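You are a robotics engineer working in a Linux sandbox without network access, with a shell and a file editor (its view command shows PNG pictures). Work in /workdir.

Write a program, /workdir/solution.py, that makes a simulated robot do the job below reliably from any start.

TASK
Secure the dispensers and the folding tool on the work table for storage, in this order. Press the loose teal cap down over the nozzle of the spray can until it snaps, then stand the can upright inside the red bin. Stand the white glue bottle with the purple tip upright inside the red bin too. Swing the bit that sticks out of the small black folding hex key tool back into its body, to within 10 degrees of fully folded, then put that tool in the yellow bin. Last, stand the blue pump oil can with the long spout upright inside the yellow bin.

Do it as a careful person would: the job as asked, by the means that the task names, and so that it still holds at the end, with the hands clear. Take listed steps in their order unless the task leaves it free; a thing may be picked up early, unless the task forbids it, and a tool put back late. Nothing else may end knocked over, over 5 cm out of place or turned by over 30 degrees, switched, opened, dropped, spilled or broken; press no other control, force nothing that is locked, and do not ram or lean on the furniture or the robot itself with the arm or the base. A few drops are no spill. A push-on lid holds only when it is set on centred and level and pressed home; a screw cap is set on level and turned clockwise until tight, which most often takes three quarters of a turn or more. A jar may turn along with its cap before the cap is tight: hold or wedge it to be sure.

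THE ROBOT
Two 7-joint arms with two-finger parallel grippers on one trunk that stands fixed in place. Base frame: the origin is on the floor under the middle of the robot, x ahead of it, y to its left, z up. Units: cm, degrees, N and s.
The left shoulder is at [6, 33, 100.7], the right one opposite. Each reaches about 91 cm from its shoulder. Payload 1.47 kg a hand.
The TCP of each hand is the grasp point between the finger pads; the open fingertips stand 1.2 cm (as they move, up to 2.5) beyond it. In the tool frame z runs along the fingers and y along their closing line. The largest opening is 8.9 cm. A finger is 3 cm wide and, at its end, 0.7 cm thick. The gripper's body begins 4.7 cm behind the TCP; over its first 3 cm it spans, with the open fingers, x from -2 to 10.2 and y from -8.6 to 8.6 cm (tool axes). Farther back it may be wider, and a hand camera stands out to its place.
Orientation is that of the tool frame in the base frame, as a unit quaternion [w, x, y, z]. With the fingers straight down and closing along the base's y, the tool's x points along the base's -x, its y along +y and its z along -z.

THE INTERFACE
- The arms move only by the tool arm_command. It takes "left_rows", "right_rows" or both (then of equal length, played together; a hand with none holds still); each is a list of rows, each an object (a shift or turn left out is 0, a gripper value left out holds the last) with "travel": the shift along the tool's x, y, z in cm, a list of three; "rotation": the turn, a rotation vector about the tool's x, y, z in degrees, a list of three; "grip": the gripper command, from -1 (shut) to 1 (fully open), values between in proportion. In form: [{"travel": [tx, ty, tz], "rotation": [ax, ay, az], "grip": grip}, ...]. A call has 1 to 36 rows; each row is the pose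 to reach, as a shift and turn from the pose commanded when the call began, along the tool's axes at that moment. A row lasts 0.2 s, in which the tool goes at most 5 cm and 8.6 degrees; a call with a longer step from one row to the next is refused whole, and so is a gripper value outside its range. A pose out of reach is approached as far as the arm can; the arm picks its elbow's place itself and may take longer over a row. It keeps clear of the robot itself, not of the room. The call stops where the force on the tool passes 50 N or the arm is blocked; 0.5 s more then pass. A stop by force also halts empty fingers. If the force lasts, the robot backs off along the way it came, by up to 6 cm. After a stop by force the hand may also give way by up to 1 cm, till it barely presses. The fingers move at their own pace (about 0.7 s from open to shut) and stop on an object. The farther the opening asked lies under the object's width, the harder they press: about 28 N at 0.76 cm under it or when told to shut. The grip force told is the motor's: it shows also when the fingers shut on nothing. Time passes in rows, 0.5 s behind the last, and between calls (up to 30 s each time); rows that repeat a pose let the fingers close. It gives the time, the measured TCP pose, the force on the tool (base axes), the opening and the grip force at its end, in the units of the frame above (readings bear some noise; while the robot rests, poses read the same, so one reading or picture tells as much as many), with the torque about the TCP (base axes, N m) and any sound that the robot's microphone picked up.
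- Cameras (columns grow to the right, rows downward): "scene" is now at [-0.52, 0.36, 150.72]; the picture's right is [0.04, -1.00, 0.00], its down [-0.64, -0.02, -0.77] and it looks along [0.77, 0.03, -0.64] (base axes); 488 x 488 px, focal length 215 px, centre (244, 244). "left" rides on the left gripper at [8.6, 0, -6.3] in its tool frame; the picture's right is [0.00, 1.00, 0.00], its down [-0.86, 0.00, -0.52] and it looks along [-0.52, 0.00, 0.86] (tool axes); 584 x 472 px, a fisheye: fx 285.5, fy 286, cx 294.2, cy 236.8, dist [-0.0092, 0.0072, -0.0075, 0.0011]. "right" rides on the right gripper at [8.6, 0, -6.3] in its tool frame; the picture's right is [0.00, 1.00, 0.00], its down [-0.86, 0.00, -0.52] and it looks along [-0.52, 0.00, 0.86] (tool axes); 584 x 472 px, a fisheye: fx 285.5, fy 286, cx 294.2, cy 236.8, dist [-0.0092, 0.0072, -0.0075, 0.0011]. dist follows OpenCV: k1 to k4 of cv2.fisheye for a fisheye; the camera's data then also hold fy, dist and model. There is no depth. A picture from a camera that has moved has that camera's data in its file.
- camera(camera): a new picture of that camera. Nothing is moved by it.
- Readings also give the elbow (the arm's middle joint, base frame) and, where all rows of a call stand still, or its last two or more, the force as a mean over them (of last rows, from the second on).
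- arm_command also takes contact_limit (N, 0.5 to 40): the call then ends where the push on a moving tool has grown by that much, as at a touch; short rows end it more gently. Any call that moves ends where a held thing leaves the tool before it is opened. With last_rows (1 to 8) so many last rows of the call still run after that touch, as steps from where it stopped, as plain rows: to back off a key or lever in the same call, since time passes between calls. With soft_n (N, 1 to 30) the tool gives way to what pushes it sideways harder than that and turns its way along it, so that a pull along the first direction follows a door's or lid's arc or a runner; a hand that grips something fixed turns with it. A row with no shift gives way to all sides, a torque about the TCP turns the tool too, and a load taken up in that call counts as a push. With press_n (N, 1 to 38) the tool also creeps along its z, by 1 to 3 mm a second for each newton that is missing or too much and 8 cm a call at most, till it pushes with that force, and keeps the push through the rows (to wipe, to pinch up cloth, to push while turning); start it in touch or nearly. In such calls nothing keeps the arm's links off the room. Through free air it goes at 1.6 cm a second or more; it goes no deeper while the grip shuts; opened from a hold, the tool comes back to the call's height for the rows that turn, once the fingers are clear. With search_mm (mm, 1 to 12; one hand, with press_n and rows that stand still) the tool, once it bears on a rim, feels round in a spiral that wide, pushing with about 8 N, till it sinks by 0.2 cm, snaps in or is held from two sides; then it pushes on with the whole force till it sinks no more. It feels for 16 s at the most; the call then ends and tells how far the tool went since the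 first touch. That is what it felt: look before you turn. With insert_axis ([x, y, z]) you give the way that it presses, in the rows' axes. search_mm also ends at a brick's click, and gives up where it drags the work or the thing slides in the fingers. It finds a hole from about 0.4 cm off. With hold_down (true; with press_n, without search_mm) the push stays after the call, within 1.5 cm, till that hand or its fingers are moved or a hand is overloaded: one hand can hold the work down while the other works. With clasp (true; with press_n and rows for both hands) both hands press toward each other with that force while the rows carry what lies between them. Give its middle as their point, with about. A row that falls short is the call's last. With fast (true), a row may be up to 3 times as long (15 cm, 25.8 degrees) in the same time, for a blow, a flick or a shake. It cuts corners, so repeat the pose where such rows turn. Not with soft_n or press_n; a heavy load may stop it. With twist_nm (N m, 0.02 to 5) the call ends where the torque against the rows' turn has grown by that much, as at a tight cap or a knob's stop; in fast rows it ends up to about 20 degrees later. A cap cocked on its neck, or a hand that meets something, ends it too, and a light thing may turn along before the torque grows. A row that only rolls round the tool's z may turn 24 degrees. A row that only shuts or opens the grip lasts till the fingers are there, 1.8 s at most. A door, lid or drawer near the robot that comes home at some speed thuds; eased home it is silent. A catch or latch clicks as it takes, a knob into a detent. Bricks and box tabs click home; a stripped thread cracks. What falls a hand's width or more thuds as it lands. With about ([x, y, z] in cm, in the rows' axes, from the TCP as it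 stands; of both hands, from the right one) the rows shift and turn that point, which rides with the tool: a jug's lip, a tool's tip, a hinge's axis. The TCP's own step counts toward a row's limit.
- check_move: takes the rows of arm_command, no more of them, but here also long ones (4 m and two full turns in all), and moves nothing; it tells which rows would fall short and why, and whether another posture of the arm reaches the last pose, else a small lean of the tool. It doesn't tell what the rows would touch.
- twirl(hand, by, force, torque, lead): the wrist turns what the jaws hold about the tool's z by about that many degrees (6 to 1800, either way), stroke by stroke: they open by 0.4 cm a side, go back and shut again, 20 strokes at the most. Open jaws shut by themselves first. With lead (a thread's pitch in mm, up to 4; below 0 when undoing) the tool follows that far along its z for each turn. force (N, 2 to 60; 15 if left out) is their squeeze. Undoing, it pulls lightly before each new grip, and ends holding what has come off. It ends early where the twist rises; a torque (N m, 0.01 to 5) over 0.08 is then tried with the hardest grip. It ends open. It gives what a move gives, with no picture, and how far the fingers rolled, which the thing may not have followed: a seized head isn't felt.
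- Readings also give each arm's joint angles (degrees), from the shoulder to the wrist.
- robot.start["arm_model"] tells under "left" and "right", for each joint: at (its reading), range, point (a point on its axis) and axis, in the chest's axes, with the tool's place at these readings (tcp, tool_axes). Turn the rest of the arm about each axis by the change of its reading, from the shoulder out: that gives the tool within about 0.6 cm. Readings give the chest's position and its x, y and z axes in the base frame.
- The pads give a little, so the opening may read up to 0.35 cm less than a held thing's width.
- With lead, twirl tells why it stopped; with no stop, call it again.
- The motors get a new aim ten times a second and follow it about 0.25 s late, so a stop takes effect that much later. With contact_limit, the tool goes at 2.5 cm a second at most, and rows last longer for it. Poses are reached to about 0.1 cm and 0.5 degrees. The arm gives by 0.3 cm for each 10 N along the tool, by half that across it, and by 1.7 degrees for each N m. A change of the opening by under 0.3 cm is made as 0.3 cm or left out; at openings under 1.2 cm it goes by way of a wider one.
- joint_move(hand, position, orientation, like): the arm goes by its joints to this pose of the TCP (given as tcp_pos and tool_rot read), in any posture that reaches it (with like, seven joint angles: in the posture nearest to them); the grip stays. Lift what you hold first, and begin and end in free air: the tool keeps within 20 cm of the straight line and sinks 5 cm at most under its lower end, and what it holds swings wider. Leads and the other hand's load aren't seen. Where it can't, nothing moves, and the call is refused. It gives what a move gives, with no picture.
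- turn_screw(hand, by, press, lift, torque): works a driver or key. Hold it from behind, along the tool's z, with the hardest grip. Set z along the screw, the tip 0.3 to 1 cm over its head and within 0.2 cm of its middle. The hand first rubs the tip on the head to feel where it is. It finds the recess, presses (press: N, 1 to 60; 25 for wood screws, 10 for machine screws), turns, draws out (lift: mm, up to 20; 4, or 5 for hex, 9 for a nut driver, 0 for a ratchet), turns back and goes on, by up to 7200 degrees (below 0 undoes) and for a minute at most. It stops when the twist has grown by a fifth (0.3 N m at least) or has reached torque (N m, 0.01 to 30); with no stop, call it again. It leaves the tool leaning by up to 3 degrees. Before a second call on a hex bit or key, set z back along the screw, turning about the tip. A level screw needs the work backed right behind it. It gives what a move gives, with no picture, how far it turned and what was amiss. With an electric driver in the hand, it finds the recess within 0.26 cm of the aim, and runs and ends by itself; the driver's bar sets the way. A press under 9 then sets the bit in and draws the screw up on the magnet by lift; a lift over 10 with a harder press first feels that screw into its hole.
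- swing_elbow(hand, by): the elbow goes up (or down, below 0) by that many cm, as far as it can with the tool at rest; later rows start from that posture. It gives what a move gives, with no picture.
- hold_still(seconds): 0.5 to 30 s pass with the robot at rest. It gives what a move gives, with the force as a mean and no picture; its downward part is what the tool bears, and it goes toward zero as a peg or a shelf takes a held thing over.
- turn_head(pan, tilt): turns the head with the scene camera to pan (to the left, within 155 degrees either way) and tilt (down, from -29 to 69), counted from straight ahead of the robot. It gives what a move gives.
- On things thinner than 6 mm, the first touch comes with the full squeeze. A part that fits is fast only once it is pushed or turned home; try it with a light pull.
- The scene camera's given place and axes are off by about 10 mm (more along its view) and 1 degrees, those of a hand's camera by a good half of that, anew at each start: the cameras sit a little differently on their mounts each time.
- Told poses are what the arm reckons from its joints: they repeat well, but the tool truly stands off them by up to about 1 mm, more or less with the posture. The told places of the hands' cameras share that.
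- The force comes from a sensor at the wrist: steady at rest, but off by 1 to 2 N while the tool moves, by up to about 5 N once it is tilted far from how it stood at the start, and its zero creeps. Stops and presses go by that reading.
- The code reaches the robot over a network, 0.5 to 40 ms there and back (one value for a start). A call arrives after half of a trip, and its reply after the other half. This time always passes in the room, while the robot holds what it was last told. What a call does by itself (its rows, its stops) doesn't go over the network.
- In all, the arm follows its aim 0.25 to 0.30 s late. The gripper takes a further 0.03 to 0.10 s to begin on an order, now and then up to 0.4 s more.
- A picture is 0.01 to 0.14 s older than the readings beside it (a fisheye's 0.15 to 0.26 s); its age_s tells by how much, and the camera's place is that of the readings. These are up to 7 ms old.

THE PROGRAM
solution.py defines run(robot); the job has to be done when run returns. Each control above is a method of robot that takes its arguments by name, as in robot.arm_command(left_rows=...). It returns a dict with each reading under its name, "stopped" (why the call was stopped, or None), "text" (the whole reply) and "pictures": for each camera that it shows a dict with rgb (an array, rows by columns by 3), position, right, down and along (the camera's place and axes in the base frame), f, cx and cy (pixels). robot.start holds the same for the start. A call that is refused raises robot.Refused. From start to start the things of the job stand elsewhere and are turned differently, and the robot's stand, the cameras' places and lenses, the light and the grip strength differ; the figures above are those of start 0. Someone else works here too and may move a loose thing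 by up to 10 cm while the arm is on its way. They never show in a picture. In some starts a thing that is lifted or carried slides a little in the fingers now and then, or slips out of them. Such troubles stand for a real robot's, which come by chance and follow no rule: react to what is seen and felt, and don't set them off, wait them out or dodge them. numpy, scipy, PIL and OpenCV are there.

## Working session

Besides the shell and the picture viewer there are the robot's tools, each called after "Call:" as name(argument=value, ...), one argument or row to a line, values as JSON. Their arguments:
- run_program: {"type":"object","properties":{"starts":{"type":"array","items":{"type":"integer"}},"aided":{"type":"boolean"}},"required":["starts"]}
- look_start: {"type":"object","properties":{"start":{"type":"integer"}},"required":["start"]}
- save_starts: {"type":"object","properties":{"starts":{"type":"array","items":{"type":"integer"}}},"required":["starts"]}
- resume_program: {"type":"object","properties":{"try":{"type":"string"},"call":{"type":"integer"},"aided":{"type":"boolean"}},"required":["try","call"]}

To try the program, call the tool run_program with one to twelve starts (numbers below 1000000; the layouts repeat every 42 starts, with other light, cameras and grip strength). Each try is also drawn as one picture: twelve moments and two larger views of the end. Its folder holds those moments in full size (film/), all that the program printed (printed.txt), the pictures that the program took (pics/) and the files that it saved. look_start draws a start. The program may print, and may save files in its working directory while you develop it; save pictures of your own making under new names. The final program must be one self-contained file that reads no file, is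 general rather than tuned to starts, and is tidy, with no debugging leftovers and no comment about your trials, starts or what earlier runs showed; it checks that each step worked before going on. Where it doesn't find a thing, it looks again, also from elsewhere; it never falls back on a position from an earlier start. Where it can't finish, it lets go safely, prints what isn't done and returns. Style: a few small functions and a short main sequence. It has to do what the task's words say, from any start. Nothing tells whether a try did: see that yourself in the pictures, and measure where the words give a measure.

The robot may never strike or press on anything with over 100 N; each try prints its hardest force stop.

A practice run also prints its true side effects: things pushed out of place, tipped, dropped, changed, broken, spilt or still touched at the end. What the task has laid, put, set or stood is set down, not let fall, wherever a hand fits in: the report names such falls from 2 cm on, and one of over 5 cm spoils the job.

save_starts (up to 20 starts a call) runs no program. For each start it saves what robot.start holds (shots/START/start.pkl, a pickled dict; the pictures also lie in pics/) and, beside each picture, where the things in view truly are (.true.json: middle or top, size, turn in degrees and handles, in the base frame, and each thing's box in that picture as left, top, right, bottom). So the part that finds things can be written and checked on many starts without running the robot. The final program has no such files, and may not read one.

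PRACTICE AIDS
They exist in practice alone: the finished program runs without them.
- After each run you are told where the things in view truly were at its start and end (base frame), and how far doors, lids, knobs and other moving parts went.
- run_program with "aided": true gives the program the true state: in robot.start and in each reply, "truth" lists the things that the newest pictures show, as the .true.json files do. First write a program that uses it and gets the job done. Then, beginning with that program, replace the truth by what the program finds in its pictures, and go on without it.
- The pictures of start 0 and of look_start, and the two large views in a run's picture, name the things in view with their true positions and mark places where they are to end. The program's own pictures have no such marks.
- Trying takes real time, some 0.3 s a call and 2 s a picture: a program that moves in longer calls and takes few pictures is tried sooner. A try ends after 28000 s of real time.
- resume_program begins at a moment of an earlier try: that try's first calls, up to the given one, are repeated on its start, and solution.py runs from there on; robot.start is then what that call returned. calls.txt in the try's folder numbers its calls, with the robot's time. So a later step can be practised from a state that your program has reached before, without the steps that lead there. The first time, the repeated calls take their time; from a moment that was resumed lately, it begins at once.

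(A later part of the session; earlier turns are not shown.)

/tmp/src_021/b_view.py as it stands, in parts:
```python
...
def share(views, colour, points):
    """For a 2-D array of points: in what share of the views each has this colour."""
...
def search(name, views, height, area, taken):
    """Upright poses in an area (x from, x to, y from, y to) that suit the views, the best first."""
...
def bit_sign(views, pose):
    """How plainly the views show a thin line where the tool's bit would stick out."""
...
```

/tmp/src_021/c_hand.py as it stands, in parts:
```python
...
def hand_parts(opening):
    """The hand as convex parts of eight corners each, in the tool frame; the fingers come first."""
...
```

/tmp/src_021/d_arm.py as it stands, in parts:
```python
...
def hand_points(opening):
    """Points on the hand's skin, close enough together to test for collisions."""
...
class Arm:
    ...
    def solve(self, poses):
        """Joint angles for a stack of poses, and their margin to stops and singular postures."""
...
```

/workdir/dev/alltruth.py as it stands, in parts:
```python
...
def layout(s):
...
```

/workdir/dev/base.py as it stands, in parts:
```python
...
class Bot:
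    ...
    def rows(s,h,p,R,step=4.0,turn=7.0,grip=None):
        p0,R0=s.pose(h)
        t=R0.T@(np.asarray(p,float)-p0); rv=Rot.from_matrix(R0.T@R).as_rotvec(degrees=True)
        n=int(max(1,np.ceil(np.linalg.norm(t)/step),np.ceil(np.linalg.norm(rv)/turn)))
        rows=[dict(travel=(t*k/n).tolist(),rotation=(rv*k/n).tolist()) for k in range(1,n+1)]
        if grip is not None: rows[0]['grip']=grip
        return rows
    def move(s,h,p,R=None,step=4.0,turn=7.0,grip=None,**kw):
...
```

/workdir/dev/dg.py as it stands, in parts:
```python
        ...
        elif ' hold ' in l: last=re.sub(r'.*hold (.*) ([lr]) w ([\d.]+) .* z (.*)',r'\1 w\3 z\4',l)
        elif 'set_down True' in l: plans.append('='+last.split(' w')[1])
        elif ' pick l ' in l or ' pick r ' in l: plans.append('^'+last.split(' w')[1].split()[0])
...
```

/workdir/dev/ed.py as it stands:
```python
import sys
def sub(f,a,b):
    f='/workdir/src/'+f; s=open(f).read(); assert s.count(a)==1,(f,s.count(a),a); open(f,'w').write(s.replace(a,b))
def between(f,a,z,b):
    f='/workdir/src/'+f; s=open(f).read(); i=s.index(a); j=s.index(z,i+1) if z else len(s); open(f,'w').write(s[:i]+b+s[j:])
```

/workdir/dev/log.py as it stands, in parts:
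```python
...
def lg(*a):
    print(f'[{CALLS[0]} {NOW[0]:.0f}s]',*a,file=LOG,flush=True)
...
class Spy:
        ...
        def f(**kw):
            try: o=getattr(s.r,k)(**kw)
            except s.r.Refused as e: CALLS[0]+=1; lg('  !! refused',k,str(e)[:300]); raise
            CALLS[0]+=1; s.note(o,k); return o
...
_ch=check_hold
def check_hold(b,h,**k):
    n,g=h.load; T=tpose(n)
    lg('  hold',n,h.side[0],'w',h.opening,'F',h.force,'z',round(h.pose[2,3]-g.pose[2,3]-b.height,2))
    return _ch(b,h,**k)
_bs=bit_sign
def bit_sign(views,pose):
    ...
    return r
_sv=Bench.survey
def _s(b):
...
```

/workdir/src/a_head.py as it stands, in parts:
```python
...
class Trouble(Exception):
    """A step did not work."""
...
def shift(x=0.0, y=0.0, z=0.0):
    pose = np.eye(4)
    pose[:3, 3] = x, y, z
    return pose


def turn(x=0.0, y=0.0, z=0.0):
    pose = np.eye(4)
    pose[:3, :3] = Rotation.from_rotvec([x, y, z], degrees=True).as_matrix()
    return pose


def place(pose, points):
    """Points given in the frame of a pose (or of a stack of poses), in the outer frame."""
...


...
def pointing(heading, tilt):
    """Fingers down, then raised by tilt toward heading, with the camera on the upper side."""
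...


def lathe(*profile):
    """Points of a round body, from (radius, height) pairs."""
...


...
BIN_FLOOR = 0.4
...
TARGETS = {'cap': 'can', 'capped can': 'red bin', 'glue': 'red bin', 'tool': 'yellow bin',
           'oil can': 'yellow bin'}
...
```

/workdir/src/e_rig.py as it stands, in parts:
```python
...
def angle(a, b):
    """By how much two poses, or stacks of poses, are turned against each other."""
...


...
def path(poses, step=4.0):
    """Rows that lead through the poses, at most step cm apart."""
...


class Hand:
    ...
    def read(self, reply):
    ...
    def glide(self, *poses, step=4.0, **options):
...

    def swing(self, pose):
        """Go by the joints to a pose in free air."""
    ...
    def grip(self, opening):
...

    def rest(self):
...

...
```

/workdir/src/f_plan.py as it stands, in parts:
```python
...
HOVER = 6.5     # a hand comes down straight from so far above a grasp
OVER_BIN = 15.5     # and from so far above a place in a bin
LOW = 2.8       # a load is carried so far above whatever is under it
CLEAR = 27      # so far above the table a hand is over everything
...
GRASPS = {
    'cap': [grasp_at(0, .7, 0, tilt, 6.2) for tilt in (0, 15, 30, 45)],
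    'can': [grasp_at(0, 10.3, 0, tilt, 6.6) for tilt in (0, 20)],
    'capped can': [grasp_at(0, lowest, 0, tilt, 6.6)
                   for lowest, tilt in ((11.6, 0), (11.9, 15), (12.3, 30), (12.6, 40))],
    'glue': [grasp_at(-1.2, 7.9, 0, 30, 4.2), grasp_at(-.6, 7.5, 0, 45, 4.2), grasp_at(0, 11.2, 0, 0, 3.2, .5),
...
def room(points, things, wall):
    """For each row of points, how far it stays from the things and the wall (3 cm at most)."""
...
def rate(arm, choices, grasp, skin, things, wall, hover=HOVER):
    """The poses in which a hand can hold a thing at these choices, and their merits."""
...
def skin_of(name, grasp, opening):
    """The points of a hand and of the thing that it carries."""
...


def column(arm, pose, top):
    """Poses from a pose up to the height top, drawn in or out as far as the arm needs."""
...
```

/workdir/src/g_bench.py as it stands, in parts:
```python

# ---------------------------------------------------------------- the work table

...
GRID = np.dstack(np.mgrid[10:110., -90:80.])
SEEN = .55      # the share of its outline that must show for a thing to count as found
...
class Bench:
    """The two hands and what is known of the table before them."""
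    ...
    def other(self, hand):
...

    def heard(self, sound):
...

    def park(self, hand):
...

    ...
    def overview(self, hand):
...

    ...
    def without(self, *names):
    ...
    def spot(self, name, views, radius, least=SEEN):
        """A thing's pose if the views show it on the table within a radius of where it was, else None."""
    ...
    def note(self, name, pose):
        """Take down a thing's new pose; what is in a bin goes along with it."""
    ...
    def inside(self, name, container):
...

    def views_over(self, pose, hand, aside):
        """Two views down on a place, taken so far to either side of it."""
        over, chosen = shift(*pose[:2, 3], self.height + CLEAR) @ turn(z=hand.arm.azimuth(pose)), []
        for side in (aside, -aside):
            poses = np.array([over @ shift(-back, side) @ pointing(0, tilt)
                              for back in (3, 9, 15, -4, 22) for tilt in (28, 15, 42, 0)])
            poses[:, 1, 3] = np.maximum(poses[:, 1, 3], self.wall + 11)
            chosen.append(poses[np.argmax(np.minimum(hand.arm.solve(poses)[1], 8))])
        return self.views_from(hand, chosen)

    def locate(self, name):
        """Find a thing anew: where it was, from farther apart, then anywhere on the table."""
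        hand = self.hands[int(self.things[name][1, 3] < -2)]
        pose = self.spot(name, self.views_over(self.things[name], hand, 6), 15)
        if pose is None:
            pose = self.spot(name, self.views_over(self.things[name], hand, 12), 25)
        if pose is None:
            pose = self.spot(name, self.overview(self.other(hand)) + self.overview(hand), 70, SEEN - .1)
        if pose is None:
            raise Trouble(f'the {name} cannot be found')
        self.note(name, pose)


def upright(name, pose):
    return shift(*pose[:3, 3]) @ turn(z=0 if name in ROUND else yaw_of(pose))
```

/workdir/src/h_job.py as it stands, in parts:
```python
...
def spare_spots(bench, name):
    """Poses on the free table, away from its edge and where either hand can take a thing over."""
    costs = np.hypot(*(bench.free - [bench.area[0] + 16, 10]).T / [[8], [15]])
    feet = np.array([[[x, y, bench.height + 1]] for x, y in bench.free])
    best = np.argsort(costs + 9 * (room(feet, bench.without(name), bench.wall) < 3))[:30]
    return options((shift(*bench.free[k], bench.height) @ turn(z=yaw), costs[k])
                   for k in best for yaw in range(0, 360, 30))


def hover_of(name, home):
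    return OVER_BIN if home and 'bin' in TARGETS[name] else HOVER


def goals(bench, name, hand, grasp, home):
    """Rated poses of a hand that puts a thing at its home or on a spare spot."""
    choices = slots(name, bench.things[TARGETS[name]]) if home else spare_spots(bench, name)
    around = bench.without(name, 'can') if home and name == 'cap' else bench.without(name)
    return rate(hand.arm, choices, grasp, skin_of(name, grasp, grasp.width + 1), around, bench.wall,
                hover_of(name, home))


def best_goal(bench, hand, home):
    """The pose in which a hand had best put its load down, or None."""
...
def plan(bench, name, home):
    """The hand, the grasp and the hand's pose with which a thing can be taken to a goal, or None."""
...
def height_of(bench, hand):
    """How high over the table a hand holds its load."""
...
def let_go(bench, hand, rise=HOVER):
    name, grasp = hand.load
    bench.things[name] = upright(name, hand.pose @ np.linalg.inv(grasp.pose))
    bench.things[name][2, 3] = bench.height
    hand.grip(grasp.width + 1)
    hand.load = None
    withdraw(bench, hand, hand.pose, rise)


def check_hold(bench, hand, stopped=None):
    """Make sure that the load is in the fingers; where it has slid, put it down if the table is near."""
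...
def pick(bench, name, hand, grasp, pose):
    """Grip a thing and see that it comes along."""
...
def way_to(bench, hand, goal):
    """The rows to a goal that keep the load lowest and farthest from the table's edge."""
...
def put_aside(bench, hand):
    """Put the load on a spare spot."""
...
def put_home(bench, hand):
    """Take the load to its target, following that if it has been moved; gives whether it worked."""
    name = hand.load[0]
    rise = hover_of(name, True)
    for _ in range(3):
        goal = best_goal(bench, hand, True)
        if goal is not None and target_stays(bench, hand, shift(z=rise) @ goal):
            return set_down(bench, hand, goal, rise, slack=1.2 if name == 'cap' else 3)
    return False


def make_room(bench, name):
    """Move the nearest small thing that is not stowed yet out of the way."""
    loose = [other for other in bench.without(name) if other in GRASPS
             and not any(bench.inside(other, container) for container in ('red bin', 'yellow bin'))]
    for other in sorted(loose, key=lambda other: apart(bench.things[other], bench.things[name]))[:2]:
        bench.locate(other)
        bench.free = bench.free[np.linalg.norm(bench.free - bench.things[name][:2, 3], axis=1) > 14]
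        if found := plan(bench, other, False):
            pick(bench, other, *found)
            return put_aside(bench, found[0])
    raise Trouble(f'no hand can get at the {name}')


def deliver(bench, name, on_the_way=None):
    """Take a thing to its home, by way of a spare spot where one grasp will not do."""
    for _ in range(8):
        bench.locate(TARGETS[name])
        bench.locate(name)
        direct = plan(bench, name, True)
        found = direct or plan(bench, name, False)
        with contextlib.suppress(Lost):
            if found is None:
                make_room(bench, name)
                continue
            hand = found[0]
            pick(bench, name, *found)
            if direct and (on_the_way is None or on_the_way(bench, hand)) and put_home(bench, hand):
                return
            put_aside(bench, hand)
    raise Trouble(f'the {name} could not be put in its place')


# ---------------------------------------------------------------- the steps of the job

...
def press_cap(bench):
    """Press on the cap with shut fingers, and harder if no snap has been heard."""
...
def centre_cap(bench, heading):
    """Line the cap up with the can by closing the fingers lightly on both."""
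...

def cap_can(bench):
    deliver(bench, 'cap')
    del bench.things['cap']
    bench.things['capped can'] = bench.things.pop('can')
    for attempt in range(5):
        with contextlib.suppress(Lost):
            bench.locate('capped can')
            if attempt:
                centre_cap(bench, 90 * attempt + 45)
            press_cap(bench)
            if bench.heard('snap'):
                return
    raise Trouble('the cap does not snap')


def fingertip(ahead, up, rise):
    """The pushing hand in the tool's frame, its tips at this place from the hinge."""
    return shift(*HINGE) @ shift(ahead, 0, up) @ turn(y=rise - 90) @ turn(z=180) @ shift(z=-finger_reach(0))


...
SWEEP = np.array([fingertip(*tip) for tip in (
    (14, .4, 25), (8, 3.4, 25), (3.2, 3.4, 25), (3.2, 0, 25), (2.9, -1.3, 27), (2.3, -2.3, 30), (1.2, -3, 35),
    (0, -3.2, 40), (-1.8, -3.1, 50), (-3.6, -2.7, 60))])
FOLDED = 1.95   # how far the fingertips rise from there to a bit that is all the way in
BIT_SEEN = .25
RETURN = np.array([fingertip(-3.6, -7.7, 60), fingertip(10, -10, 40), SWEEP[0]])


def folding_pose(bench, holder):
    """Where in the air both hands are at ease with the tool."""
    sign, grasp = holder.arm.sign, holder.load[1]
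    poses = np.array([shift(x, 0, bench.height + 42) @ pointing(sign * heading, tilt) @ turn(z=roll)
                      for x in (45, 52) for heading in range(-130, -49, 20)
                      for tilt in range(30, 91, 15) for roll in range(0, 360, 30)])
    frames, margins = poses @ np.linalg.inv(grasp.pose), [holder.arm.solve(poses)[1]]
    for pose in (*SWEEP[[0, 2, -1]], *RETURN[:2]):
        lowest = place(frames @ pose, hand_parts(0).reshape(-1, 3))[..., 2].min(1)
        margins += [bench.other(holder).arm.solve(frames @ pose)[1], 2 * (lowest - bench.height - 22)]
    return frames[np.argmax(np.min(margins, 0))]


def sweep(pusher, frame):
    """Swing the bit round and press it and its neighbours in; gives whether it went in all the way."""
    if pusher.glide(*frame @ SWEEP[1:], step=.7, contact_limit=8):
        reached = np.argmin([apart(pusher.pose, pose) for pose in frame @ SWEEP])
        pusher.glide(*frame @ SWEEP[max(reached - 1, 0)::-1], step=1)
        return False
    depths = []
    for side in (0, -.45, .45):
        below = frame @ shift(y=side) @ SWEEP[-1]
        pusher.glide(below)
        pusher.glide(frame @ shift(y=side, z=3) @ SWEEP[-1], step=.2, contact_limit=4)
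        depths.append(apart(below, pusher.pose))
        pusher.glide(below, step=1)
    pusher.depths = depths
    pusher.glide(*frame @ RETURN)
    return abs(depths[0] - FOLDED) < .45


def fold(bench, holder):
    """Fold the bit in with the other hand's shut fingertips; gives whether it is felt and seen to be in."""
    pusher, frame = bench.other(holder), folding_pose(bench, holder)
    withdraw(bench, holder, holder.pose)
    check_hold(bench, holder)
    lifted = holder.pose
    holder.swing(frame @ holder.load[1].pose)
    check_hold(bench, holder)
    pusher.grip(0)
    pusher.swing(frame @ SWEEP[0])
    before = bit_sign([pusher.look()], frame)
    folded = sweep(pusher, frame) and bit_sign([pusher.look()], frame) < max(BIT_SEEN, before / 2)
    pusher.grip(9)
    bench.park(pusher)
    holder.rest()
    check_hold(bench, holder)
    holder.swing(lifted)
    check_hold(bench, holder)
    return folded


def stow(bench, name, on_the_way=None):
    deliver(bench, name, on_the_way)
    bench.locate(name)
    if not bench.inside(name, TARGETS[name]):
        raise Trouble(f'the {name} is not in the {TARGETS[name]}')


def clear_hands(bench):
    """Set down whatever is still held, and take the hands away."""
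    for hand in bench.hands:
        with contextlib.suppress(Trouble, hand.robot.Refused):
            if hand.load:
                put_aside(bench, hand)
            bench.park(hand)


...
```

```bash
cd /workdir; cat > /tmp/e2.py <<'E'
exec(open('/workdir/dev/ed.py').read())
sub('h_job.py','''    bench.things[name][2, 3] = bench.height
''','''    bench.things[name][2, 3] = bench.height + BIN_FLOOR * bench.stowed(name)
''')
sub('h_job.py','''    loose = [other for other in bench.without(name) if other in GRASPS
             and not any(bench.inside(other, container) for container in ('red bin', 'yellow bin'))]
''','''    loose = [other for other in bench.without(name) if other in GRASPS and not bench.stowed(other)]
''')
sub('g_bench.py','''    def views_over(''','''    def stowed(self, name):
        return self.inside(name, 'red bin') or self.inside(name, 'yellow bin')

    def views_over(''')
between('g_bench.py','    def locate(self','def upright(','''    def locate(self, name):
        """Find a thing anew: where it was, from farther apart, then anywhere; gives the views."""
        was = self.things[name]
        hand = self.hands[int(was[1, 3] < -2)]
        for radius, least in (15, SEEN), (25, SEEN), (70, SEEN - .1):
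            views = self.views_over(was, hand, radius / 2.3) if radius < 70 else \\
                self.overview(self.other(hand)) + self.overview(hand)
            if (pose := self.spot(name, views, radius, least)) is not None:
                self.note(name, pose)
                return views
        raise Trouble(f'the {name} cannot be found')


''')
between('h_job.py','def deliver(','# ------------------------------------------------------'+'---------- the steps','''def move(bench, name, on_the_way=None):
    """Take a thing to its home, or to a spare spot where one grasp will not do; gives whether it is home."""
    with contextlib.suppress(Lost):
        direct = plan(bench, name, True)
        found = direct or plan(bench, name, False)
        if found is None:
            return make_room(bench, name)
        hand = found[0]
        pick(bench, name, *found)
        if direct and (on_the_way is None or on_the_way(bench, hand)) and put_home(bench, hand):
            return True
        put_aside(bench, hand)
    return False


''')
between('h_job.py','def cap_can(','def fingertip(','''def set_cap_on(bench):
    """Bring the cap to the can until it is seen on it."""
    for _ in range(8):
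        views = bench.locate('can')
        if share(views, 'teal', place(bench.things['can'], [lathe((2, 15), (2, 17))])).mean() > .6:
            del bench.things['cap']
            bench.things['capped can'] = bench.things.pop('can')
            return
        bench.locate('cap')
        move(bench, 'cap')
    raise Trouble('the cap could not be set on the can')


def cap_can(bench):
    set_cap_on(bench)
    for attempt in range(5):
        with contextlib.suppress(Lost):
            if attempt:
                bench.locate('capped can')
                centre_cap(bench, 90 * attempt + 45)
            press_cap(bench)
            if bench.heard('snap'):
                return
    raise Trouble('the cap does not snap')


''')
sub('h_job.py','BIT_SEEN = .25\n','BIT_SEEN = .17\n')
between('h_job.py','def folding_pose(','def sweep(','''def folding_pose(bench, holder):
    """Where over the table both hands are at ease with the tool."""
    sign, grasp, front = holder.arm.sign, holder.load[1], bench.area[0]
    poses = np.array([shift(front + x, 12, bench.height + z) @ pointing(sign * heading, tilt) @ turn(z=roll)
                      for x in (0, 8, 16) for z in (30, 36, 42) for heading in range(-130, -9, 20)
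                      for tilt in range(30, 91, 15) for roll in range(0, 360, 30)])
    margins = holder.arm.solve(poses)[1]
    frames, margins = poses[margins > 0] @ np.linalg.inv(grasp.pose), [margins[margins > 0]]
    for pose in (grasp.pose, *SWEEP[[0, 2, -1]], *RETURN[:2]):
        lowest = place(frames @ pose, hand_parts(0).reshape(-1, 3))[..., 2].min(1)
        margins += [2 * (lowest - bench.height - 17)]
        margins += [] if pose is grasp.pose else [bench.other(holder).arm.solve(frames @ pose)[1]]
    merits = 3 * np.minimum(np.min(margins, 0), 12) + frames[:, 0, 3] - frames[:, 2, 3]
    return frames[np.argmax(merits)]


''')
sub('h_job.py','''    pusher.depths = depths
''','''    pusher.depths = depths
''')
between('h_job.py','def fold(','def clear_hands(','''def fold(bench, holder):
    """Fold the bit in with the other hand's shut fingertips; gives whether it is felt to be in."""
    pusher, frame = bench.other(holder), folding_pose(bench, holder)
    lifted = column(holder.arm, holder.pose, bench.height + CLEAR)
    check_hold(bench, holder, holder.glide(*lifted))
    check_hold(bench, holder, holder.swing(frame @ holder.load[1].pose))
    pusher.grip(0)
    pusher.swing(frame @ SWEEP[0])
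    folded = sweep(pusher, frame)
    bench.park(pusher)
    holder.rest()
    check_hold(bench, holder)
    check_hold(bench, holder, holder.swing(lifted[-1]))
    return folded


def stow(bench, name, on_the_way=None):
    """Set a thing down in its bin, and again until it is seen there as it should be."""
    for _ in range(10):
        bench.locate(TARGETS[name])
        bench.locate(name)
        if move(bench, name, on_the_way):
            views = bench.locate(name)
            bit_out = name == 'tool' and bit_sign(views, bench.things[name]) > BIT_SEEN
            if bench.inside(name, TARGETS[name]) and not bit_out:
                return
    raise Trouble(f'the {name} could not be put in the {TARGETS[name]}')


''')
E
python /tmp/e2.py
cat > dev/t_plan.py <<'E'
exec(open('/workdir/dev/alltruth.py').read())
class R: start=pickle.load(open('shots/1/start.pkl','rb'))
for s in map(int,sys.argv[1:]):
    T=layout(s); t0=time.time()
    if 'cap' not in T or 'red bin' not in T: print(s,'incomplete'); continue
    b=Bench(R); b.things=T; b.height=71.5; b.wall=T['cap'][1,3]-98; edge=T['cap'][0,3]-5; line=f'{s} e{edge:.0f}:'
    b.area=(edge,edge+55,b.wall+7,70); b.clutter=np.zeros(GRID.shape[:2]); cy=T['cap'][1,3]
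    b.clutter[(GRID[...,0]>edge+34)&(abs(GRID[...,1]-cy+36)<7)]=20
    b.clutter[(GRID[...,0]>edge+27)&(abs(GRID[...,1]-cy-10)<12)]=8
    b.free=np.array([(x,y) for x in np.arange(edge+6.5,edge+24,3) for y in range(-30,30,3)])
    for name in ('cap','capped can','glue','tool','oil can'):
        for leg in range(3):
            n=name; p=plan(b,n,True); direct=p is not None
            p=p or plan(b,n,False)
            if p is None and name=='cap':
                n='can'; b.free=b.free[np.linalg.norm(b.free-T[name][:2,3],axis=1)>14]; p=plan(b,n,False)
            if p is None: line+=f' {name[:6]} FAIL'; break
            h,g,pose=p; h.load=n,g; h.pose=shift(z=LOW)@pose; end=best_goal(b,h,direct); new=end@np.linalg.inv(g.pose)
            ga=room(place(pose,hand_points(g.width+2))[None],b.without(n),b.wall)[0]; gb=room(place(end,skin_of(n,g,g.width+1))[None],b.without(n,'can'),b.wall)[0]
            line+=f"\n   {n[:6]}{'' if direct else '>'}[{h.side[0]}{[k for k,x in enumerate(GRASPS[n]) if x is g][0]} {ga:.1f} {gb:.1f}]"
            if n=='tool':
                t=time.time(); f=folding_pose(b,h); line+=f" fold {f[0,3]-edge:.0f},{f[2,3]-71.5:.0f} m{min(h.arm.solve((f@g.pose)[None])[1].min(),b.other(h).arm.solve(f@SWEEP)[1].min(),b.other(h).arm.solve(f@RETURN)[1].min()):.0f} {time.time()-t:.1f}s"
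                h.pose=column(h.arm,h.pose,71.5+CLEAR)[-1]
            t=time.time(); rows=way_to(b,h,shift(z=LOW)@end); t=time.time()-t; feet=(rows@np.linalg.inv(g.pose))[:,:3,3]-[edge,0,71.5]
            dense=path([h.pose,*rows],.5); gap=room(place(dense,skin_of(n,g,g.width)),b.without(n),b.wall)
            line+=f" turn {angle(pose,end):.0f} rows {len(rows)} high {(feet[:,2]>6).sum()} top {feet[:,2].max():.0f} x {feet[0,0]:.0f}/{feet[np.argmax(feet[:,2]),0]:.0f}/{feet[:,0].max():.0f}/{feet[-1,0]:.0f} m {h.arm.solve(rows)[1].min():.0f} gap {gap.min():.1f} {t:.1f}s"
            h.load=None; T[n]=upright(n,new)
            if direct: break
        if name=='cap': del T['cap']; T['capped can']=T.pop('can')
    print(line,f'{time.time()-t0:.0f}s',flush=True)
E
python dev/t_plan.py 1 2 5 14 26
```

```text
1 e47:
   cap[l0 2.4 3.0] turn 1 rows 11 high 11 top 19 x 6/13/13/5 m 30 gap -0.1 0.2s
   capped[r0 3.0 1.5] turn 1 rows 14 high 11 top 16 x 9/15/21/15 m 18 gap 1.5 0.2s
   glue[r0 2.1 1.1] turn 17 rows 20 high 15 top 21 x 7/17/21/6 m 35 gap 1.4 0.1s
   tool[l1 3.0 1.0] fold 17,35 m18 2.3s turn 57 rows 17 high 16 top 21 x 18/18/18/12 m 29 gap 1.6 0.2s
   oil ca>[r0 3.0 3.0] turn 1 rows 22 high 14 top 21 x 6/11/16/16 m 24 gap 2.0 0.2s
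   oil ca[l0 3.0 1.6] turn 9 rows 16 high 11 top 16 x 17/5/17/5 m 34 gap 1.6 0.2s 19s
2 e52:
   can>[l0 3.0 2.7] turn 5 rows 12 high 11 top 16 x 4/9/12/10 m 11 gap 2.2 0.1s
   cap[l2 1.0 3.0] turn 0 rows 17 high 16 top 19 x 5/16/16/10 m 4 gap -0.1 0.2s
   capped[l0 2.6 1.5] turn 1 rows 6 high 4 top 10 x 8/5/8/5 m 38 gap 1.5 0.2s
   glue[r2 3.0 1.3] turn 1 rows 16 high 12 top 21 x 7/13/15/13 m 1 gap 1.4 0.2s
   tool[l1 3.0 1.0] fold 17,35 m22 2.2s turn 13 rows 12 high 11 top 21 x 17/17/17/4 m 27 gap 1.6 0.2s
   oil ca>[r5 2.9 3.0] turn 64 rows 25 high 14 top 16 x 5/22/25/16 m 6 gap 1.7 0.2s
   oil ca[l0 3.0 1.6] turn 36 rows 15 high 11 top 16 x 18/17/19/12 m 20 gap 1.6 0.2s 17s
5 e52:
   cap[l1 2.2 2.8] turn 4 rows 9 high 8 top 19 x 4/12/20/20 m 31 gap -0.1 0.1s
   capped[l2 3.0 1.5] turn 0 rows 14 high 11 top 16 x 19/17/19/16 m 27 gap 1.5 0.2s
   glue[r0 3.0 1.2] turn 19 rows 16 high 13 top 21 x 12/13/13/8 m 19 gap 1.2 0.1s
   tool[l4 1.3 0.5] fold 17,36 m23 2.1s turn 120 rows 29 high 22 top 21 x 8/8/24/9 m 4 gap 1.5 0.2s
   oil ca>[r1 3.0 2.3] turn 16 rows 25 high 15 top 21 x 17/16/17/16 m -99 gap 2.2 0.2s
   oil ca[l3 2.3 1.6] turn 39 rows 16 high 13 top 16 x 17/16/18/9 m 14 gap 1.6 0.2s 13s
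14 incomplete
26 e57:
   cap[l0 2.5 2.2] turn 3 rows 14 high 10 top 19 x 9/9/16/1 m 25 gap -0.1 0.2s
   capped[r2 2.0 1.5] turn 2 rows 13 high 12 top 16 x 1/9/15/15 m 26 gap 1.5 0.2s
   glue[r0 3.0 1.1] turn 105 rows 25 high 24 top 21 x 1/19/25/15 m 13 gap 1.4 0.2s
   tool[l6 2.6 0.9] fold 17,35 m16 2.0s turn 13 rows 14 high 13 top 21 x 16/16/16/15 m 22 gap 1.7 0.1s
   oil ca>[r6 3.0 2.6] turn 38 rows 24 high 17 top 21 x 24/17/24/16 m -99 gap 2.0 0.1s
   oil ca[l4 3.0 1.6] turn 42 rows 15 high 11 top 16 x 17/14/17/7 m 39 gap 1.6 0.2s 12s
```

```bash
cd /workdir; sed -e 's/^            h.load=None; T\[n\]/            if h.arm.solve(rows)[1].min()<0: print(np.c_[rows[:,:3,3],h.arm.solve(rows)[1],h.arm.solve(rows)[0]].round().astype(int)[h.arm.solve(rows)[1]<15])\n            h.load=None; T[n]/' -i dev/t_plan.py; python dev/t_plan.py 5 26 | grep -v '^   [cgt]'
```

```text
[[ 66   4 107   5  34  47   0  35  -9  86  35]
 [ 66   6 104  11  36  46   0  41  -9  80  37]
 [ 66   9 102 -99  38  58   0  24  -9  86  38]
 [ 66   9 102 -99  38  58   0  24  -9  86  38]
 [ 66   9  99  11  38  51   0  41  -9  76  39]]
5 e52:
   oil ca>[r1 3.0 2.3] turn 16 rows 25 high 15 top 21 x 17/16/17/16 m -99 gap 2.2 0.2s
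   oil ca[l3 2.3 1.6] turn 39 rows 16 high 13 top 16 x 17/16/18/9 m 14 gap 1.6 0.2s 13s
[[ 74  15 102 -99  42  67   0  22 -33  59  51]
 [ 74  15 102 -99  42  67   0  22 -33  59  51]
 [ 74  15  99   5  41  62   0  35 -36  52  56]
 [ 74  15  96  11  41  61   0  41 -39  48  60]
 [ 74  15  92  14  41  62   0  44 -41  44  63]
 [ 74  15  89  14  40  64   0  46 -43  42  66]]
26 e57:
   oil ca>[r6 3.0 2.6] turn 38 rows 24 high 17 top 21 x 24/17/24/16 m -99 gap 2.0 0.2s
   oil ca[l4 3.0 1.6] turn 42 rows 15 high 11 top 16 x 17/14/17/7 m 39 gap 1.6 0.2s 12s
```

```bash
cd /workdir; cat > /tmp/e3.py <<'E'
exec(open('/workdir/dev/ed.py').read())
between('h_job.py','def hover_of(','def goals(','''def hover_of(name):
    return HOVER if name == 'cap' else OVER_BIN


''')
sub('h_job.py','''    return rate(hand.arm, choices, grasp, skin_of(name, grasp, grasp.width + 1), around, bench.wall,
                hover_of(name, home))''','''    return rate(hand.arm, choices, grasp, skin_of(name, grasp, grasp.width + 1), around, bench.wall,
                hover_of(name))''')
sub('h_job.py','rise = hover_of(name, True)','rise = hover_of(name)')
sub('h_job.py','< 3))[:30]','< 3))[:40]')
s=open('/workdir/dev/log.py').read()
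s=s.replace('def check_hold(b,h,**k):','def check_hold(b,h,*k):').replace('return _ch(b,h,**k)','return _ch(b,h,*k)')
i=s.index('_bs=bit_sign'); j=s.index('_sv=Bench.survey'); s=s[:i]+'''_wt=way_to
def way_to(b,h,goal):
    rows=_wt(b,h,goal); f=(rows@np.linalg.inv(h.load[1].pose))[:,:3,3]-[b.area[0],0,b.height]
    lg(f"  way {h.load[0]} rows {len(rows)} high {(f[:,2]>6).sum()} top {f[:,2].max():.0f} x {f[0,0]:.0f}/{f[:,0].max():.0f}/{f[-1,0]:.0f} m {h.arm.solve(rows)[1].min():.0f}"); return rows
_lg=let_go
def let_go(b,h,*a):
    lg('  let_go',h.load[0],'w',h.opening,'z',round(height_of(b,h),2),'at',h.pose[:2,3]); return _lg(b,h,*a)
'''+s[j:]
open('/workdir/dev/log.py','w').write(s)
s=open('/workdir/dev/dg.py').read()
s=s.replace("        elif 'set_down True' in l:","        elif ' way ' in l:\n            m=re.search(r'high (\\d+) top (\\d+) .* m (-?\\d+)',l); plans.append(f'h{m[1]}/{m[2]}'+(' m'+m[3] if int(m[3])<3 else ''))\n        elif ' let_go ' in l: went=l\n        elif 'raised Lost' in l:\n            if 'not in the fingers' in l and ' check' not in l and went: print(went); went=None\n            elif 'not in the fingers' not in l: print(l)\n        elif 'set_down True' in l:")
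open('/workdir/dev/dg.py','w').write(s)
E
python /tmp/e3.py; python dev/t_plan.py 5 26 | grep -v '^   [cgt]'; dev/build.sh dev
```

```text
5 e52:
   oil ca>[r1 3.0 2.3] turn 46 rows 25 high 15 top 21 x 17/16/17/16 m 15 gap 2.2 0.2s
   oil ca[l3 2.0 1.6] turn 9 rows 16 high 13 top 16 x 17/17/18/9 m 21 gap 1.6 0.2s 12s
26 e57:
   oil ca>[r6 3.0 2.4] turn 38 rows 24 high 18 top 21 x 27/23/28/12 m 12 gap 2.0 0.2s
   oil ca[l4 3.0 1.6] turn 42 rows 15 high 11 top 16 x 15/13/15/7 m 36 gap 1.6 0.2s 13s
1365 solution.py
```

Call:
run_program(
  starts=[1,2,6,7,12,13,15,16],
  aided=true,
)

```text
start 1: the program ran to its end; ended at 650 s after 484 calls; force stops 0; side effects: none; picture: runs/022_start1/film.png
truly, at the start (base frame, cm): contact cleaner can middle [52.3, 4.5, 79.6], turned 19.0 degrees; parts bin top [55.5, -14.3, 71.9], turned 98.0 degrees; glue bottle middle [50.0, -35.5, 80.2], turned -84.0 degrees; folding hex key tool middle [65.1, 10.7, 72.6], turned -23.0 degrees; parts bin middle [55.6, 39.3, 77.7], turned 123.0 degrees; oil can middle [52.4, -55.2, 80.8], turned 89.0 degrees; parts bin top [55.6, 39.3, 71.9], turned 123.0 degrees; lid middle [52.0, 18.0, 73.8], turned 90.0 degrees; parts bin middle [55.5, -14.3, 77.7], turned 98.0 degrees
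truly, at the end (base frame, cm): contact cleaner can middle [62.0, -13.6, 80.0], turned 17.0 degrees; glue bottle middle [53.1, -14.7, 80.6], turned -65.0 degrees; fold-out cross-head bit middle [90.4, 3.4, 72.4], turned to 175.7 degrees (shut 0.0, open 180.0); folding hex key tool middle [92.4, -1.5, 72.6], turned 24.0 degrees; parts bin middle [55.6, 39.3, 77.7], turned 123.0 degrees; oil can middle [61.1, 5.9, 80.8], turned 90.0 degrees; parts bin top [55.6, 39.3, 71.9], turned 123.0 degrees; grey fan plug middle [50.0, -77.5, 93.0], turned -180.0 degrees
truly, parts that move: fold-out cross-head bit turns from 0 (shut) to 180 (open) degrees: 178 at the start, 173.4 to 178 on the way, 175.7 at the end; five millimetre hex key turns from 0 (shut) to 180 (open) degrees: 0 at the start, 0 to 4.7 on the way, 4.7 at the end; six millimetre hex key turns from 0 (shut) to 180 (open) degrees: 0 at the start, 0 to 7.3 on the way, 7.3 at the end; four millimetre hex key turns from 0 (shut) to 180 (open) degrees: 0 at the start, 0 to 0.2 on the way, 0.2 at the end; hand vacuum switch turns from -11 (shut) to 11 (open) degrees: -11 at the start, -11 to -11 on the way, -11 at the end; dust cup release button slides from 0 (shut) to 3 (open) mm: -0 at the start, -0 to -0 on the way, -0 at the end; fan rotor turns from 0 (shut) to 360 (open) degrees: -0 at the start, -0 to -0 on the way, -0 at the end; three millimetre hex key turns from 0 (shut) to 180 (open) degrees: 0 at the start, 0 to 5.1 on the way, 5.1 at the end
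Stopped: the tool could not be put in the yellow bin. Not done: folding the tool and putting it in the yellow bin; standing the oil can in the yellow bin

start 2: the program ran to its end; ended at 511 s after 326 calls; force stops 0; side effects: none; picture: runs/022_start2/film.png
truly, at the start (base frame, cm): contact cleaner can middle [56.0, 13.1, 79.6], turned 95.0 degrees; parts bin top [62.8, -2.8, 71.9], turned -89.0 degrees; glue bottle middle [56.1, -26.3, 80.2], turned 2.0 degrees; folding hex key tool middle [67.9, 20.9, 72.6], turned -154.0 degrees; parts bin middle [60.1, 38.6, 77.7], turned -72.0 degrees; oil can middle [53.9, -51.7, 80.8], turned -86.0 degrees; parts bin top [60.1, 38.6, 71.9], turned -72.0 degrees; lid middle [57.0, 23.0, 73.8], turned 90.0 degrees; parts bin middle [62.8, -2.8, 77.7], turned -89.0 degrees
truly, at the end (base frame, cm): contact cleaner can middle [56.5, -2.9, 80.0], turned 95.0 degrees; glue bottle middle [64.4, -4.9, 80.6], turned 1.0 degrees; fold-out cross-head bit middle [56.4, 35.1, 73.1], turned to 1.5 degrees (shut 0.0, open 180.0); folding hex key tool middle [56.1, 36.4, 73.0], turned -162.0 degrees; parts bin middle [60.1, 38.6, 77.7], turned -72.0 degrees; oil can middle [65.5, 42.6, 81.2], turned -114.0 degrees; parts bin top [60.1, 38.6, 71.9], turned -72.0 degrees; grey fan plug middle [55.0, -72.5, 93.0], turned 180.0 degrees
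truly, parts that move: fold-out cross-head bit turns from 0 (shut) to 180 (open) degrees: 178 at the start, -0 to 178 on the way, 1.5 at the end; six millimetre hex key turns from 0 (shut) to 180 (open) degrees: 0 at the start, 0 to 5.7 on the way, 5.7 at the end; five millimetre hex key turns from 0 (shut) to 180 (open) degrees: 0 at the start, 0 to 5.6 on the way, 5.6 at the end; fan rotor turns from 0 (shut) to 360 (open) degrees: -0 at the start, -0 to -0 on the way, -0 at the end; hand vacuum switch turns from -11 (shut) to 11 (open) degrees: -11 at the start, -11 to -11 on the way, -11 at the end; four millimetre hex key turns from 0 (shut) to 180 (open) degrees: 0 at the start, 0 to 5.5 on the way, 5.5 at the end; two millimetre hex key turns from 0 (shut) to 180 (open) degrees: 0 at the start, 0 to 9.2 on the way, 9.2 at the end; three millimetre hex key turns from 0 (shut) to 180 (open) degrees: 0 at the start, 0 to 8.6 on the way, 0.4 at the end

start 6: the program ran to its end; ended at 669 s after 484 calls; force stops 0; side effects: none; picture: runs/022_start6/film.png
truly, at the start (base frame, cm): contact cleaner can middle [51.8, 28.3, 79.6], turned -17.0 degrees; parts bin top [43.3, -1.3, 71.9], turned 86.0 degrees; glue bottle middle [40.4, -18.7, 80.2], turned 150.0 degrees; fold-out cross-head bit middle [40.9, 19.3, 72.5], turned to 178.0 degrees (shut 0.0, open 180.0); folding hex key tool middle [46.1, 18.6, 72.6], turned 84.0 degrees; parts bin middle [39.4, 52.5, 77.7], turned 103.0 degrees; oil can middle [60.8, -45.0, 80.8], turned -175.0 degrees; parts bin top [39.4, 52.5, 71.9], turned 103.0 degrees; lid middle [37.0, 33.0, 73.8], turned 90.0 degrees; parts bin middle [43.3, -1.3, 77.7], turned 86.0 degrees; five millimetre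 hex key middle [48.1, 18.1, 72.7], turned to 0.0 degrees (shut 0.0, open 180.0); black hand vacuum plug middle [64.5, 25.0, 73.4], turned -25.0 degrees; spare nozzle wheel middle [35.3, 1.2, 72.4], turned 86.0 degrees; spare nozzle wheel middle [35.6, -4.3, 72.4], turned 86.0 degrees
truly, at the end (base frame, cm): contact cleaner can middle [49.7, -1.8, 80.0], turned -20.0 degrees; parts bin top [43.3, -1.3, 71.9], turned 86.0 degrees; glue bottle middle [41.6, -3.4, 80.6], turned 146.0 degrees; folding hex key tool middle [44.4, 52.1, 73.0], turned 13.0 degrees; parts bin middle [39.4, 52.5, 77.7], turned 103.0 degrees; oil can middle [49.0, 12.2, 80.8], turned 180.0 degrees; parts bin top [39.4, 52.5, 71.9], turned 103.0 degrees; grey fan plug middle [35.0, -62.5, 93.0], turned 180.0 degrees; fan cord middle [55.8, -49.3, 74.9]
truly, parts that move: fold-out cross-head bit turns from 0 (shut) to 180 (open) degrees: 178 at the start, -0 to 178 on the way, 0.1 at the end; five millimetre hex key turns from 0 (shut) to 180 (open) degrees: 0 at the start, 0 to 0.1 on the way, 0.1 at the end; six millimetre hex key turns from 0 (shut) to 180 (open) degrees: 0 at the start, 0 to 0.1 on the way, 0.1 at the end; hand vacuum switch turns from -11 (shut) to 11 (open) degrees: -11 at the start, -11 to -11 on the way, -11 at the end; fan rotor turns from 0 (shut) to 360 (open) degrees: -0 at the start, -0 to -0 on the way, -0 at the end; four millimetre hex key turns from 0 (shut) to 180 (open) degrees: 0 at the start, 0 to 0.1 on the way, 0.1 at the end; three millimetre hex key turns from 0 (shut) to 180 (open) degrees: 0 at the start, 0 to 0.1 on the way, 0.1 at the end; two millimetre hex key turns from 0 (shut) to 180 (open) degrees: 0 at the start, 0 to 0.1 on the way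, 0.1 at the end
Stopped: the tool could not be put in the yellow bin. Not done: folding the tool and putting it in the yellow bin; standing the oil can in the yellow bin

start 7: the program ran to its end; ended at 456 s after 300 calls; force stops 0; side effects: none; picture: runs/022_start7/film.png
truly, at the start (base frame, cm): contact cleaner can middle [59.6, 13.7, 79.6], turned 171.0 degrees; glue bottle middle [60.6, -30.5, 80.2], turned -170.0 degrees; fold-out cross-head bit middle [70.2, 14.4, 72.5], turned to 178.0 degrees (shut 0.0, open 180.0); folding hex key tool middle [71.2, 19.6, 72.6], turned 171.0 degrees; parts bin middle [64.9, 40.4, 77.7], turned 175.0 degrees; oil can middle [84.5, -46.5, 80.8], turned -166.0 degrees; lid middle [62.0, 23.0, 73.8], turned 90.0 degrees
truly, at the end (base frame, cm): contact cleaner can middle [64.0, -2.8, 80.0], turned 167.0 degrees; parts bin top [64.8, -9.0, 71.9], turned -175.0 degrees; glue bottle middle [64.8, -10.6, 80.6], turned -131.0 degrees; fold-out cross-head bit middle [68.7, 44.4, 73.1], turned to 0.9 degrees (shut 0.0, open 180.0); folding hex key tool middle [67.4, 44.8, 73.0], turned -96.0 degrees; parts bin middle [64.9, 40.4, 77.7], turned 175.0 degrees; oil can middle [66.9, 38.7, 81.2], turned -143.0 degrees; grey fan plug middle [60.0, -72.5, 93.0], turned -180.0 degrees
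truly, parts that move: fold-out cross-head bit turns from 0 (shut) to 180 (open) degrees: 178 at the start, -0 to 178 on the way, 0.9 at the end; six millimetre hex key turns from 0 (shut) to 180 (open) degrees: 0 at the start, 0 to 0.1 on the way, 0.1 at the end; five millimetre hex key turns from 0 (shut) to 180 (open) degrees: 0 at the start, 0 to 0.1 on the way, 0.1 at the end; three millimetre hex key turns from 0 (shut) to 180 (open) degrees: 0 at the start, 0 to 0.1 on the way, 0.1 at the end; four millimetre hex key turns from 0 (shut) to 180 (open) degrees: 0 at the start, 0 to 0.1 on the way, 0.1 at the end; two millimetre hex key turns from 0 (shut) to 180 (open) degrees: 0 at the start, 0 to 0 on the way, 0 at the end; hand vacuum switch turns from -11 (shut) to 11 (open) degrees: -11 at the start, -11 to -11 on the way, -11 at the end; fan rotor turns from 0 (shut) to 360 (open) degrees: -0 at the start, -0 to -0 on the way, -0 at the end

start 12: the program ran to its end; ended at 398 s after 262 calls; force stops 0; side effects: none; picture: runs/022_start12/film.png
truly, at the start (base frame, cm): contact cleaner can middle [54.4, 14.5, 79.6], turned -79.0 degrees; parts bin top [62.7, -13.8, 71.9], turned -95.0 degrees; glue bottle middle [56.7, -31.9, 80.2], turned 138.0 degrees; folding hex key tool middle [68.1, 11.5, 72.6], turned 52.0 degrees; parts bin middle [62.4, 41.4, 77.7], turned 86.0 degrees; oil can middle [60.1, -55.8, 80.8], turned -44.0 degrees; parts bin top [62.4, 41.4, 71.9], turned 86.0 degrees; lid middle [57.0, 23.0, 73.8], turned 90.0 degrees; parts bin middle [62.7, -13.8, 77.7], turned -95.0 degrees
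truly, at the end (base frame, cm): contact cleaner can middle [56.5, -13.3, 80.0], turned -84.0 degrees; glue bottle middle [65.2, -14.1, 80.6], turned 100.0 degrees; fold-out cross-head bit middle [67.3, 41.7, 73.1], turned to 0.1 degrees (shut 0.0, open 180.0); folding hex key tool middle [67.0, 40.3, 73.0], turned -4.0 degrees; parts bin middle [62.4, 41.4, 77.7], turned 86.0 degrees; oil can middle [56.3, 44.0, 81.2], turned -51.0 degrees; parts bin top [62.4, 41.4, 71.9], turned 86.0 degrees; grey fan plug middle [55.0, -72.5, 93.0], turned 180.0 degrees; lid middle [56.5, -13.3, 87.2], turned 84.0 degrees
truly, parts that move: fold-out cross-head bit turns from 0 (shut) to 180 (open) degrees: 178 at the start, -0 to 178 on the way, 0.1 at the end; five millimetre hex key turns from 0 (shut) to 180 (open) degrees: 0 at the start, 0 to 0.1 on the way, 0.1 at the end; six millimetre hex key turns from 0 (shut) to 180 (open) degrees: 0 at the start, 0 to 0.1 on the way, 0.1 at the end; three millimetre hex key turns from 0 (shut) to 180 (open) degrees: 0 at the start, 0 to 0.1 on the way, 0.1 at the end; fan rotor turns from 0 (shut) to 360 (open) degrees: -0 at the start, -0 to -0 on the way, -0 at the end; hand vacuum switch turns from -11 (shut) to 11 (open) degrees: -11 at the start, -11 to -11 on the way, -11 at the end; four millimetre hex key turns from 0 (shut) to 180 (open) degrees: 0 at the start, 0 to 0.1 on the way, 0.1 at the end; two millimetre hex key turns from 0 (shut) to 180 (open) degrees: 0 at the start, 0 to 0.1 on the way, 0.1 at the end

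start 13: the program ran to its end; ended at 398 s after 268 calls; force stops 0; side effects: none; picture: runs/022_start13/film.png
truly, at the start (base frame, cm): contact cleaner can middle [40.5, 8.0, 79.6], turned -40.0 degrees; parts bin top [41.1, -10.9, 71.9], turned -105.0 degrees; glue bottle middle [48.0, -28.2, 80.2], turned 142.0 degrees; fold-out cross-head bit middle [45.9, 24.5, 72.5], turned to 178.0 degrees (shut 0.0, open 180.0); folding hex key tool middle [47.5, 19.5, 72.6], turned 20.0 degrees; parts bin middle [42.5, 43.1, 77.7], turned 34.0 degrees; oil can middle [57.7, -52.7, 80.8], turned -38.0 degrees; parts bin top [42.5, 43.1, 71.9], turned 34.0 degrees; parts bin middle [41.1, -10.9, 77.7], turned -105.0 degrees; spare nozzle wheel middle [49.2, -9.4, 72.4], turned -105.0 degrees; spare nozzle wheel middle [48.5, -14.9, 72.4], turned -105.0 degrees; hand vacuum cord middle [62.6, -12.5, 72.1]; silver hand vacuum middle [73.4, -14.3, 79.7], turned 85.0 degrees; lid middle [37.0, 23.0, 73.8], turned 90.0 degrees; five millimetre hex key middle [47.9, 17.5, 72.7], turned to 0.0 degrees (shut 0.0, open 180.0); six millimetre hex key middle [48.8, 17.8, 72.7], turned to 0.0 degrees (shut 0.0, open 180.0)
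truly, at the end (base frame, cm): contact cleaner can middle [35.0, -9.2, 80.0], turned -35.0 degrees; glue bottle middle [42.7, -11.2, 80.6], turned 150.0 degrees; fold-out cross-head bit middle [45.6, 39.3, 73.1], turned to 0.1 degrees (shut 0.0, open 180.0); folding hex key tool middle [44.4, 38.7, 73.0], turned -56.0 degrees; parts bin middle [42.5, 43.1, 77.7], turned 34.0 degrees; oil can middle [37.4, 47.0, 81.2], turned -7.0 degrees; parts bin top [42.5, 43.1, 71.9], turned 34.0 degrees; grey fan plug middle [35.0, -72.5, 93.0], turned -180.0 degrees; four millimetre hex key middle [42.2, 38.3, 73.0], turned to 0.1 degrees (shut 0.0, open 180.0); five millimetre hex key middle [42.5, 37.8, 73.0], turned to 0.1 degrees (shut 0.0, open 180.0); six millimetre hex key middle [43.0, 37.0, 73.0], turned to 0.1 degrees (shut 0.0, open 180.0); two millimetre hex key middle [45.7, 40.6, 73.1], turned to 0.1 degrees (shut 0.0, open 180.0); three millimetre hex key middle [46.7, 39.1, 73.1], turned to 0.1 degrees (shut 0.0, open 180.0); lid middle [35.0, -9.2, 87.2], turned 96.0 degrees
truly, parts that move: fold-out cross-head bit turns from 0 (shut) to 180 (open) degrees: 178 at the start, -0 to 178 on the way, 0.1 at the end; five millimetre hex key turns from 0 (shut) to 180 (open) degrees: 0 at the start, 0 to 0.1 on the way, 0.1 at the end; six millimetre hex key turns from 0 (shut) to 180 (open) degrees: 0 at the start, 0 to 0.1 on the way, 0.1 at the end; hand vacuum switch turns from -11 (shut) to 11 (open) degrees: -11 at the start, -11 to -11 on the way, -11 at the end; dust cup release button slides from 0 (shut) to 3 (open) mm: -0 at the start, -0 to -0 on the way, -0 at the end; fan rotor turns from 0 (shut) to 360 (open) degrees: -0 at the start, -0 to -0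 on the way, -0 at the end; four millimetre hex key turns from 0 (shut) to 180 (open) degrees: 0 at the start, 0 to 0.1 on the way, 0.1 at the end; two millimetre hex key turns from 0 (shut) to 180 (open) degrees: 0 at the start, 0 to 0.1 on the way, 0.1 at the end

start 15: the program ran to its end; ended at 419 s after 269 calls; force stops 0; side effects: none; picture: runs/022_start15/film.png
truly, at the start (base frame, cm): contact cleaner can middle [63.1, 11.1, 79.6], turned -97.0 degrees; parts bin top [59.9, -6.3, 71.9], turned 120.0 degrees; glue bottle middle [53.6, -30.0, 80.2], turned 25.0 degrees; folding hex key tool middle [71.8, 16.3, 72.6], turned -29.0 degrees; parts bin middle [64.0, 45.8, 77.7], turned 5.0 degrees; oil can middle [65.4, -57.4, 80.8], turned -73.0 degrees; lid middle [57.0, 23.0, 73.8], turned 90.0 degrees; parts bin middle [59.9, -6.3, 77.7], turned 120.0 degrees
truly, at the end (base frame, cm): contact cleaner can middle [65.5, -3.3, 80.0], turned -97.0 degrees; parts bin top [59.9, -6.3, 71.9], turned 120.0 degrees; glue bottle middle [59.5, -9.0, 80.6], turned 30.0 degrees; fold-out cross-head bit middle [66.5, 41.1, 73.1], turned to 0.1 degrees (shut 0.0, open 180.0); folding hex key tool middle [65.1, 41.2, 73.0], turned -85.0 degrees; parts bin middle [64.0, 45.8, 77.7], turned 5.0 degrees; oil can middle [61.1, 52.0, 81.2], turned -37.0 degrees; parts bin top [64.0, 45.8, 71.9], turned 5.0 degrees; grey fan plug middle [55.0, -72.5, 93.0], turned -180.0 degrees
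truly, parts that move: fold-out cross-head bit turns from 0 (shut) to 180 (open) degrees: 178 at the start, -0 to 178 on the way, 0.1 at the end; five millimetre hex key turns from 0 (shut) to 180 (open) degrees: 0 at the start, 0 to 0.1 on the way, 0.1 at the end; six millimetre hex key turns from 0 (shut) to 180 (open) degrees: 0 at the start, 0 to 0.1 on the way, 0.1 at the end; four millimetre hex key turns from 0 (shut) to 180 (open) degrees: 0 at the start, 0 to 0.1 on the way, 0.1 at the end; fan rotor turns from 0 (shut) to 360 (open) degrees: -0 at the start, -0 to -0 on the way, -0 at the end; hand vacuum switch turns from -11 (shut) to 11 (open) degrees: -11 at the start, -11 to -11 on the way, -11 at the end; three millimetre hex key turns from 0 (shut) to 180 (open) degrees: 0 at the start, 0 to 0.1 on the way, 0.1 at the end; two millimetre hex key turns from 0 (shut) to 180 (open) degrees: 0 at the start, 0 to 0.1 on the way, 0.1 at the end

start 16: the program ran to its end; ended at 280 s after 222 calls; force stops 0; side effects: glue tipped; picture: runs/022_start16/film.png
truly, at the start (base frame, cm): contact cleaner can middle [59.1, 4.4, 79.6], turned 139.0 degrees; glue bottle middle [53.6, -31.6, 80.2], turned 175.0 degrees; folding hex key tool middle [68.4, 12.7, 72.6], turned 2.0 degrees; parts bin middle [60.3, 42.3, 77.7], turned 76.0 degrees; oil can middle [53.0, -56.0, 80.8], turned -167.0 degrees; parts bin middle [58.0, -15.0, 77.7], turned 180.0 degrees
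truly, at the end (base frame, cm): contact cleaner can middle [57.8, -8.6, 80.0], turned 138.0 degrees; parts bin top [58.0, -15.0, 71.9], turned 180.0 degrees; glue bottle middle [56.4, -42.2, 73.6], turned -162.0 degrees; fold-out cross-head bit middle [68.4, 18.0, 72.5], turned to 178.0 degrees (shut 0.0, open 180.0); folding hex key tool middle [68.4, 12.7, 72.6], turned 2.0 degrees; parts bin middle [60.3, 42.3, 77.7], turned 76.0 degrees; oil can middle [53.0, -56.0, 80.8], turned -167.0 degrees; parts bin top [60.3, 42.3, 71.9], turned 76.0 degrees; grey fan plug middle [50.0, -77.5, 93.0], turned 180.0 degrees
truly, parts that move: fold-out cross-head bit turns from 0 (shut) to 180 (open) degrees: 178 at the start, 178 to 178 on the way, 178 at the end; five millimetre hex key turns from 0 (shut) to 180 (open) degrees: 0 at the start, 0 to 0 on the way, 0 at the end; six millimetre hex key turns from 0 (shut) to 180 (open) degrees: 0 at the start, 0 to 0 on the way, 0 at the end; four millimetre hex key turns from 0 (shut) to 180 (open) degrees: 0 at the start, 0 to 0 on the way, 0 at the end; hand vacuum switch turns from -11 (shut) to 11 (open) degrees: -11 at the start, -11 to -11 on the way, -11 at the end; fan rotor turns from 0 (shut) to 360 (open) degrees: -0 at the start, -0 to -0 on the way, -0 at the end; three millimetre hex key turns from 0 (shut) to 180 (open) degrees: 0 at the start, 0 to 0 on the way, 0 at the end; two millimetre hex key turns from 0 (shut) to 180 (open) degrees: 0 at the start, 0 to 0 on the way, 0 at the end
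Stopped: the glue cannot be found. Not done: standing the glue in the red bin; folding the tool and putting it in the yellow bin; standing the oil can in the yellow bin
```

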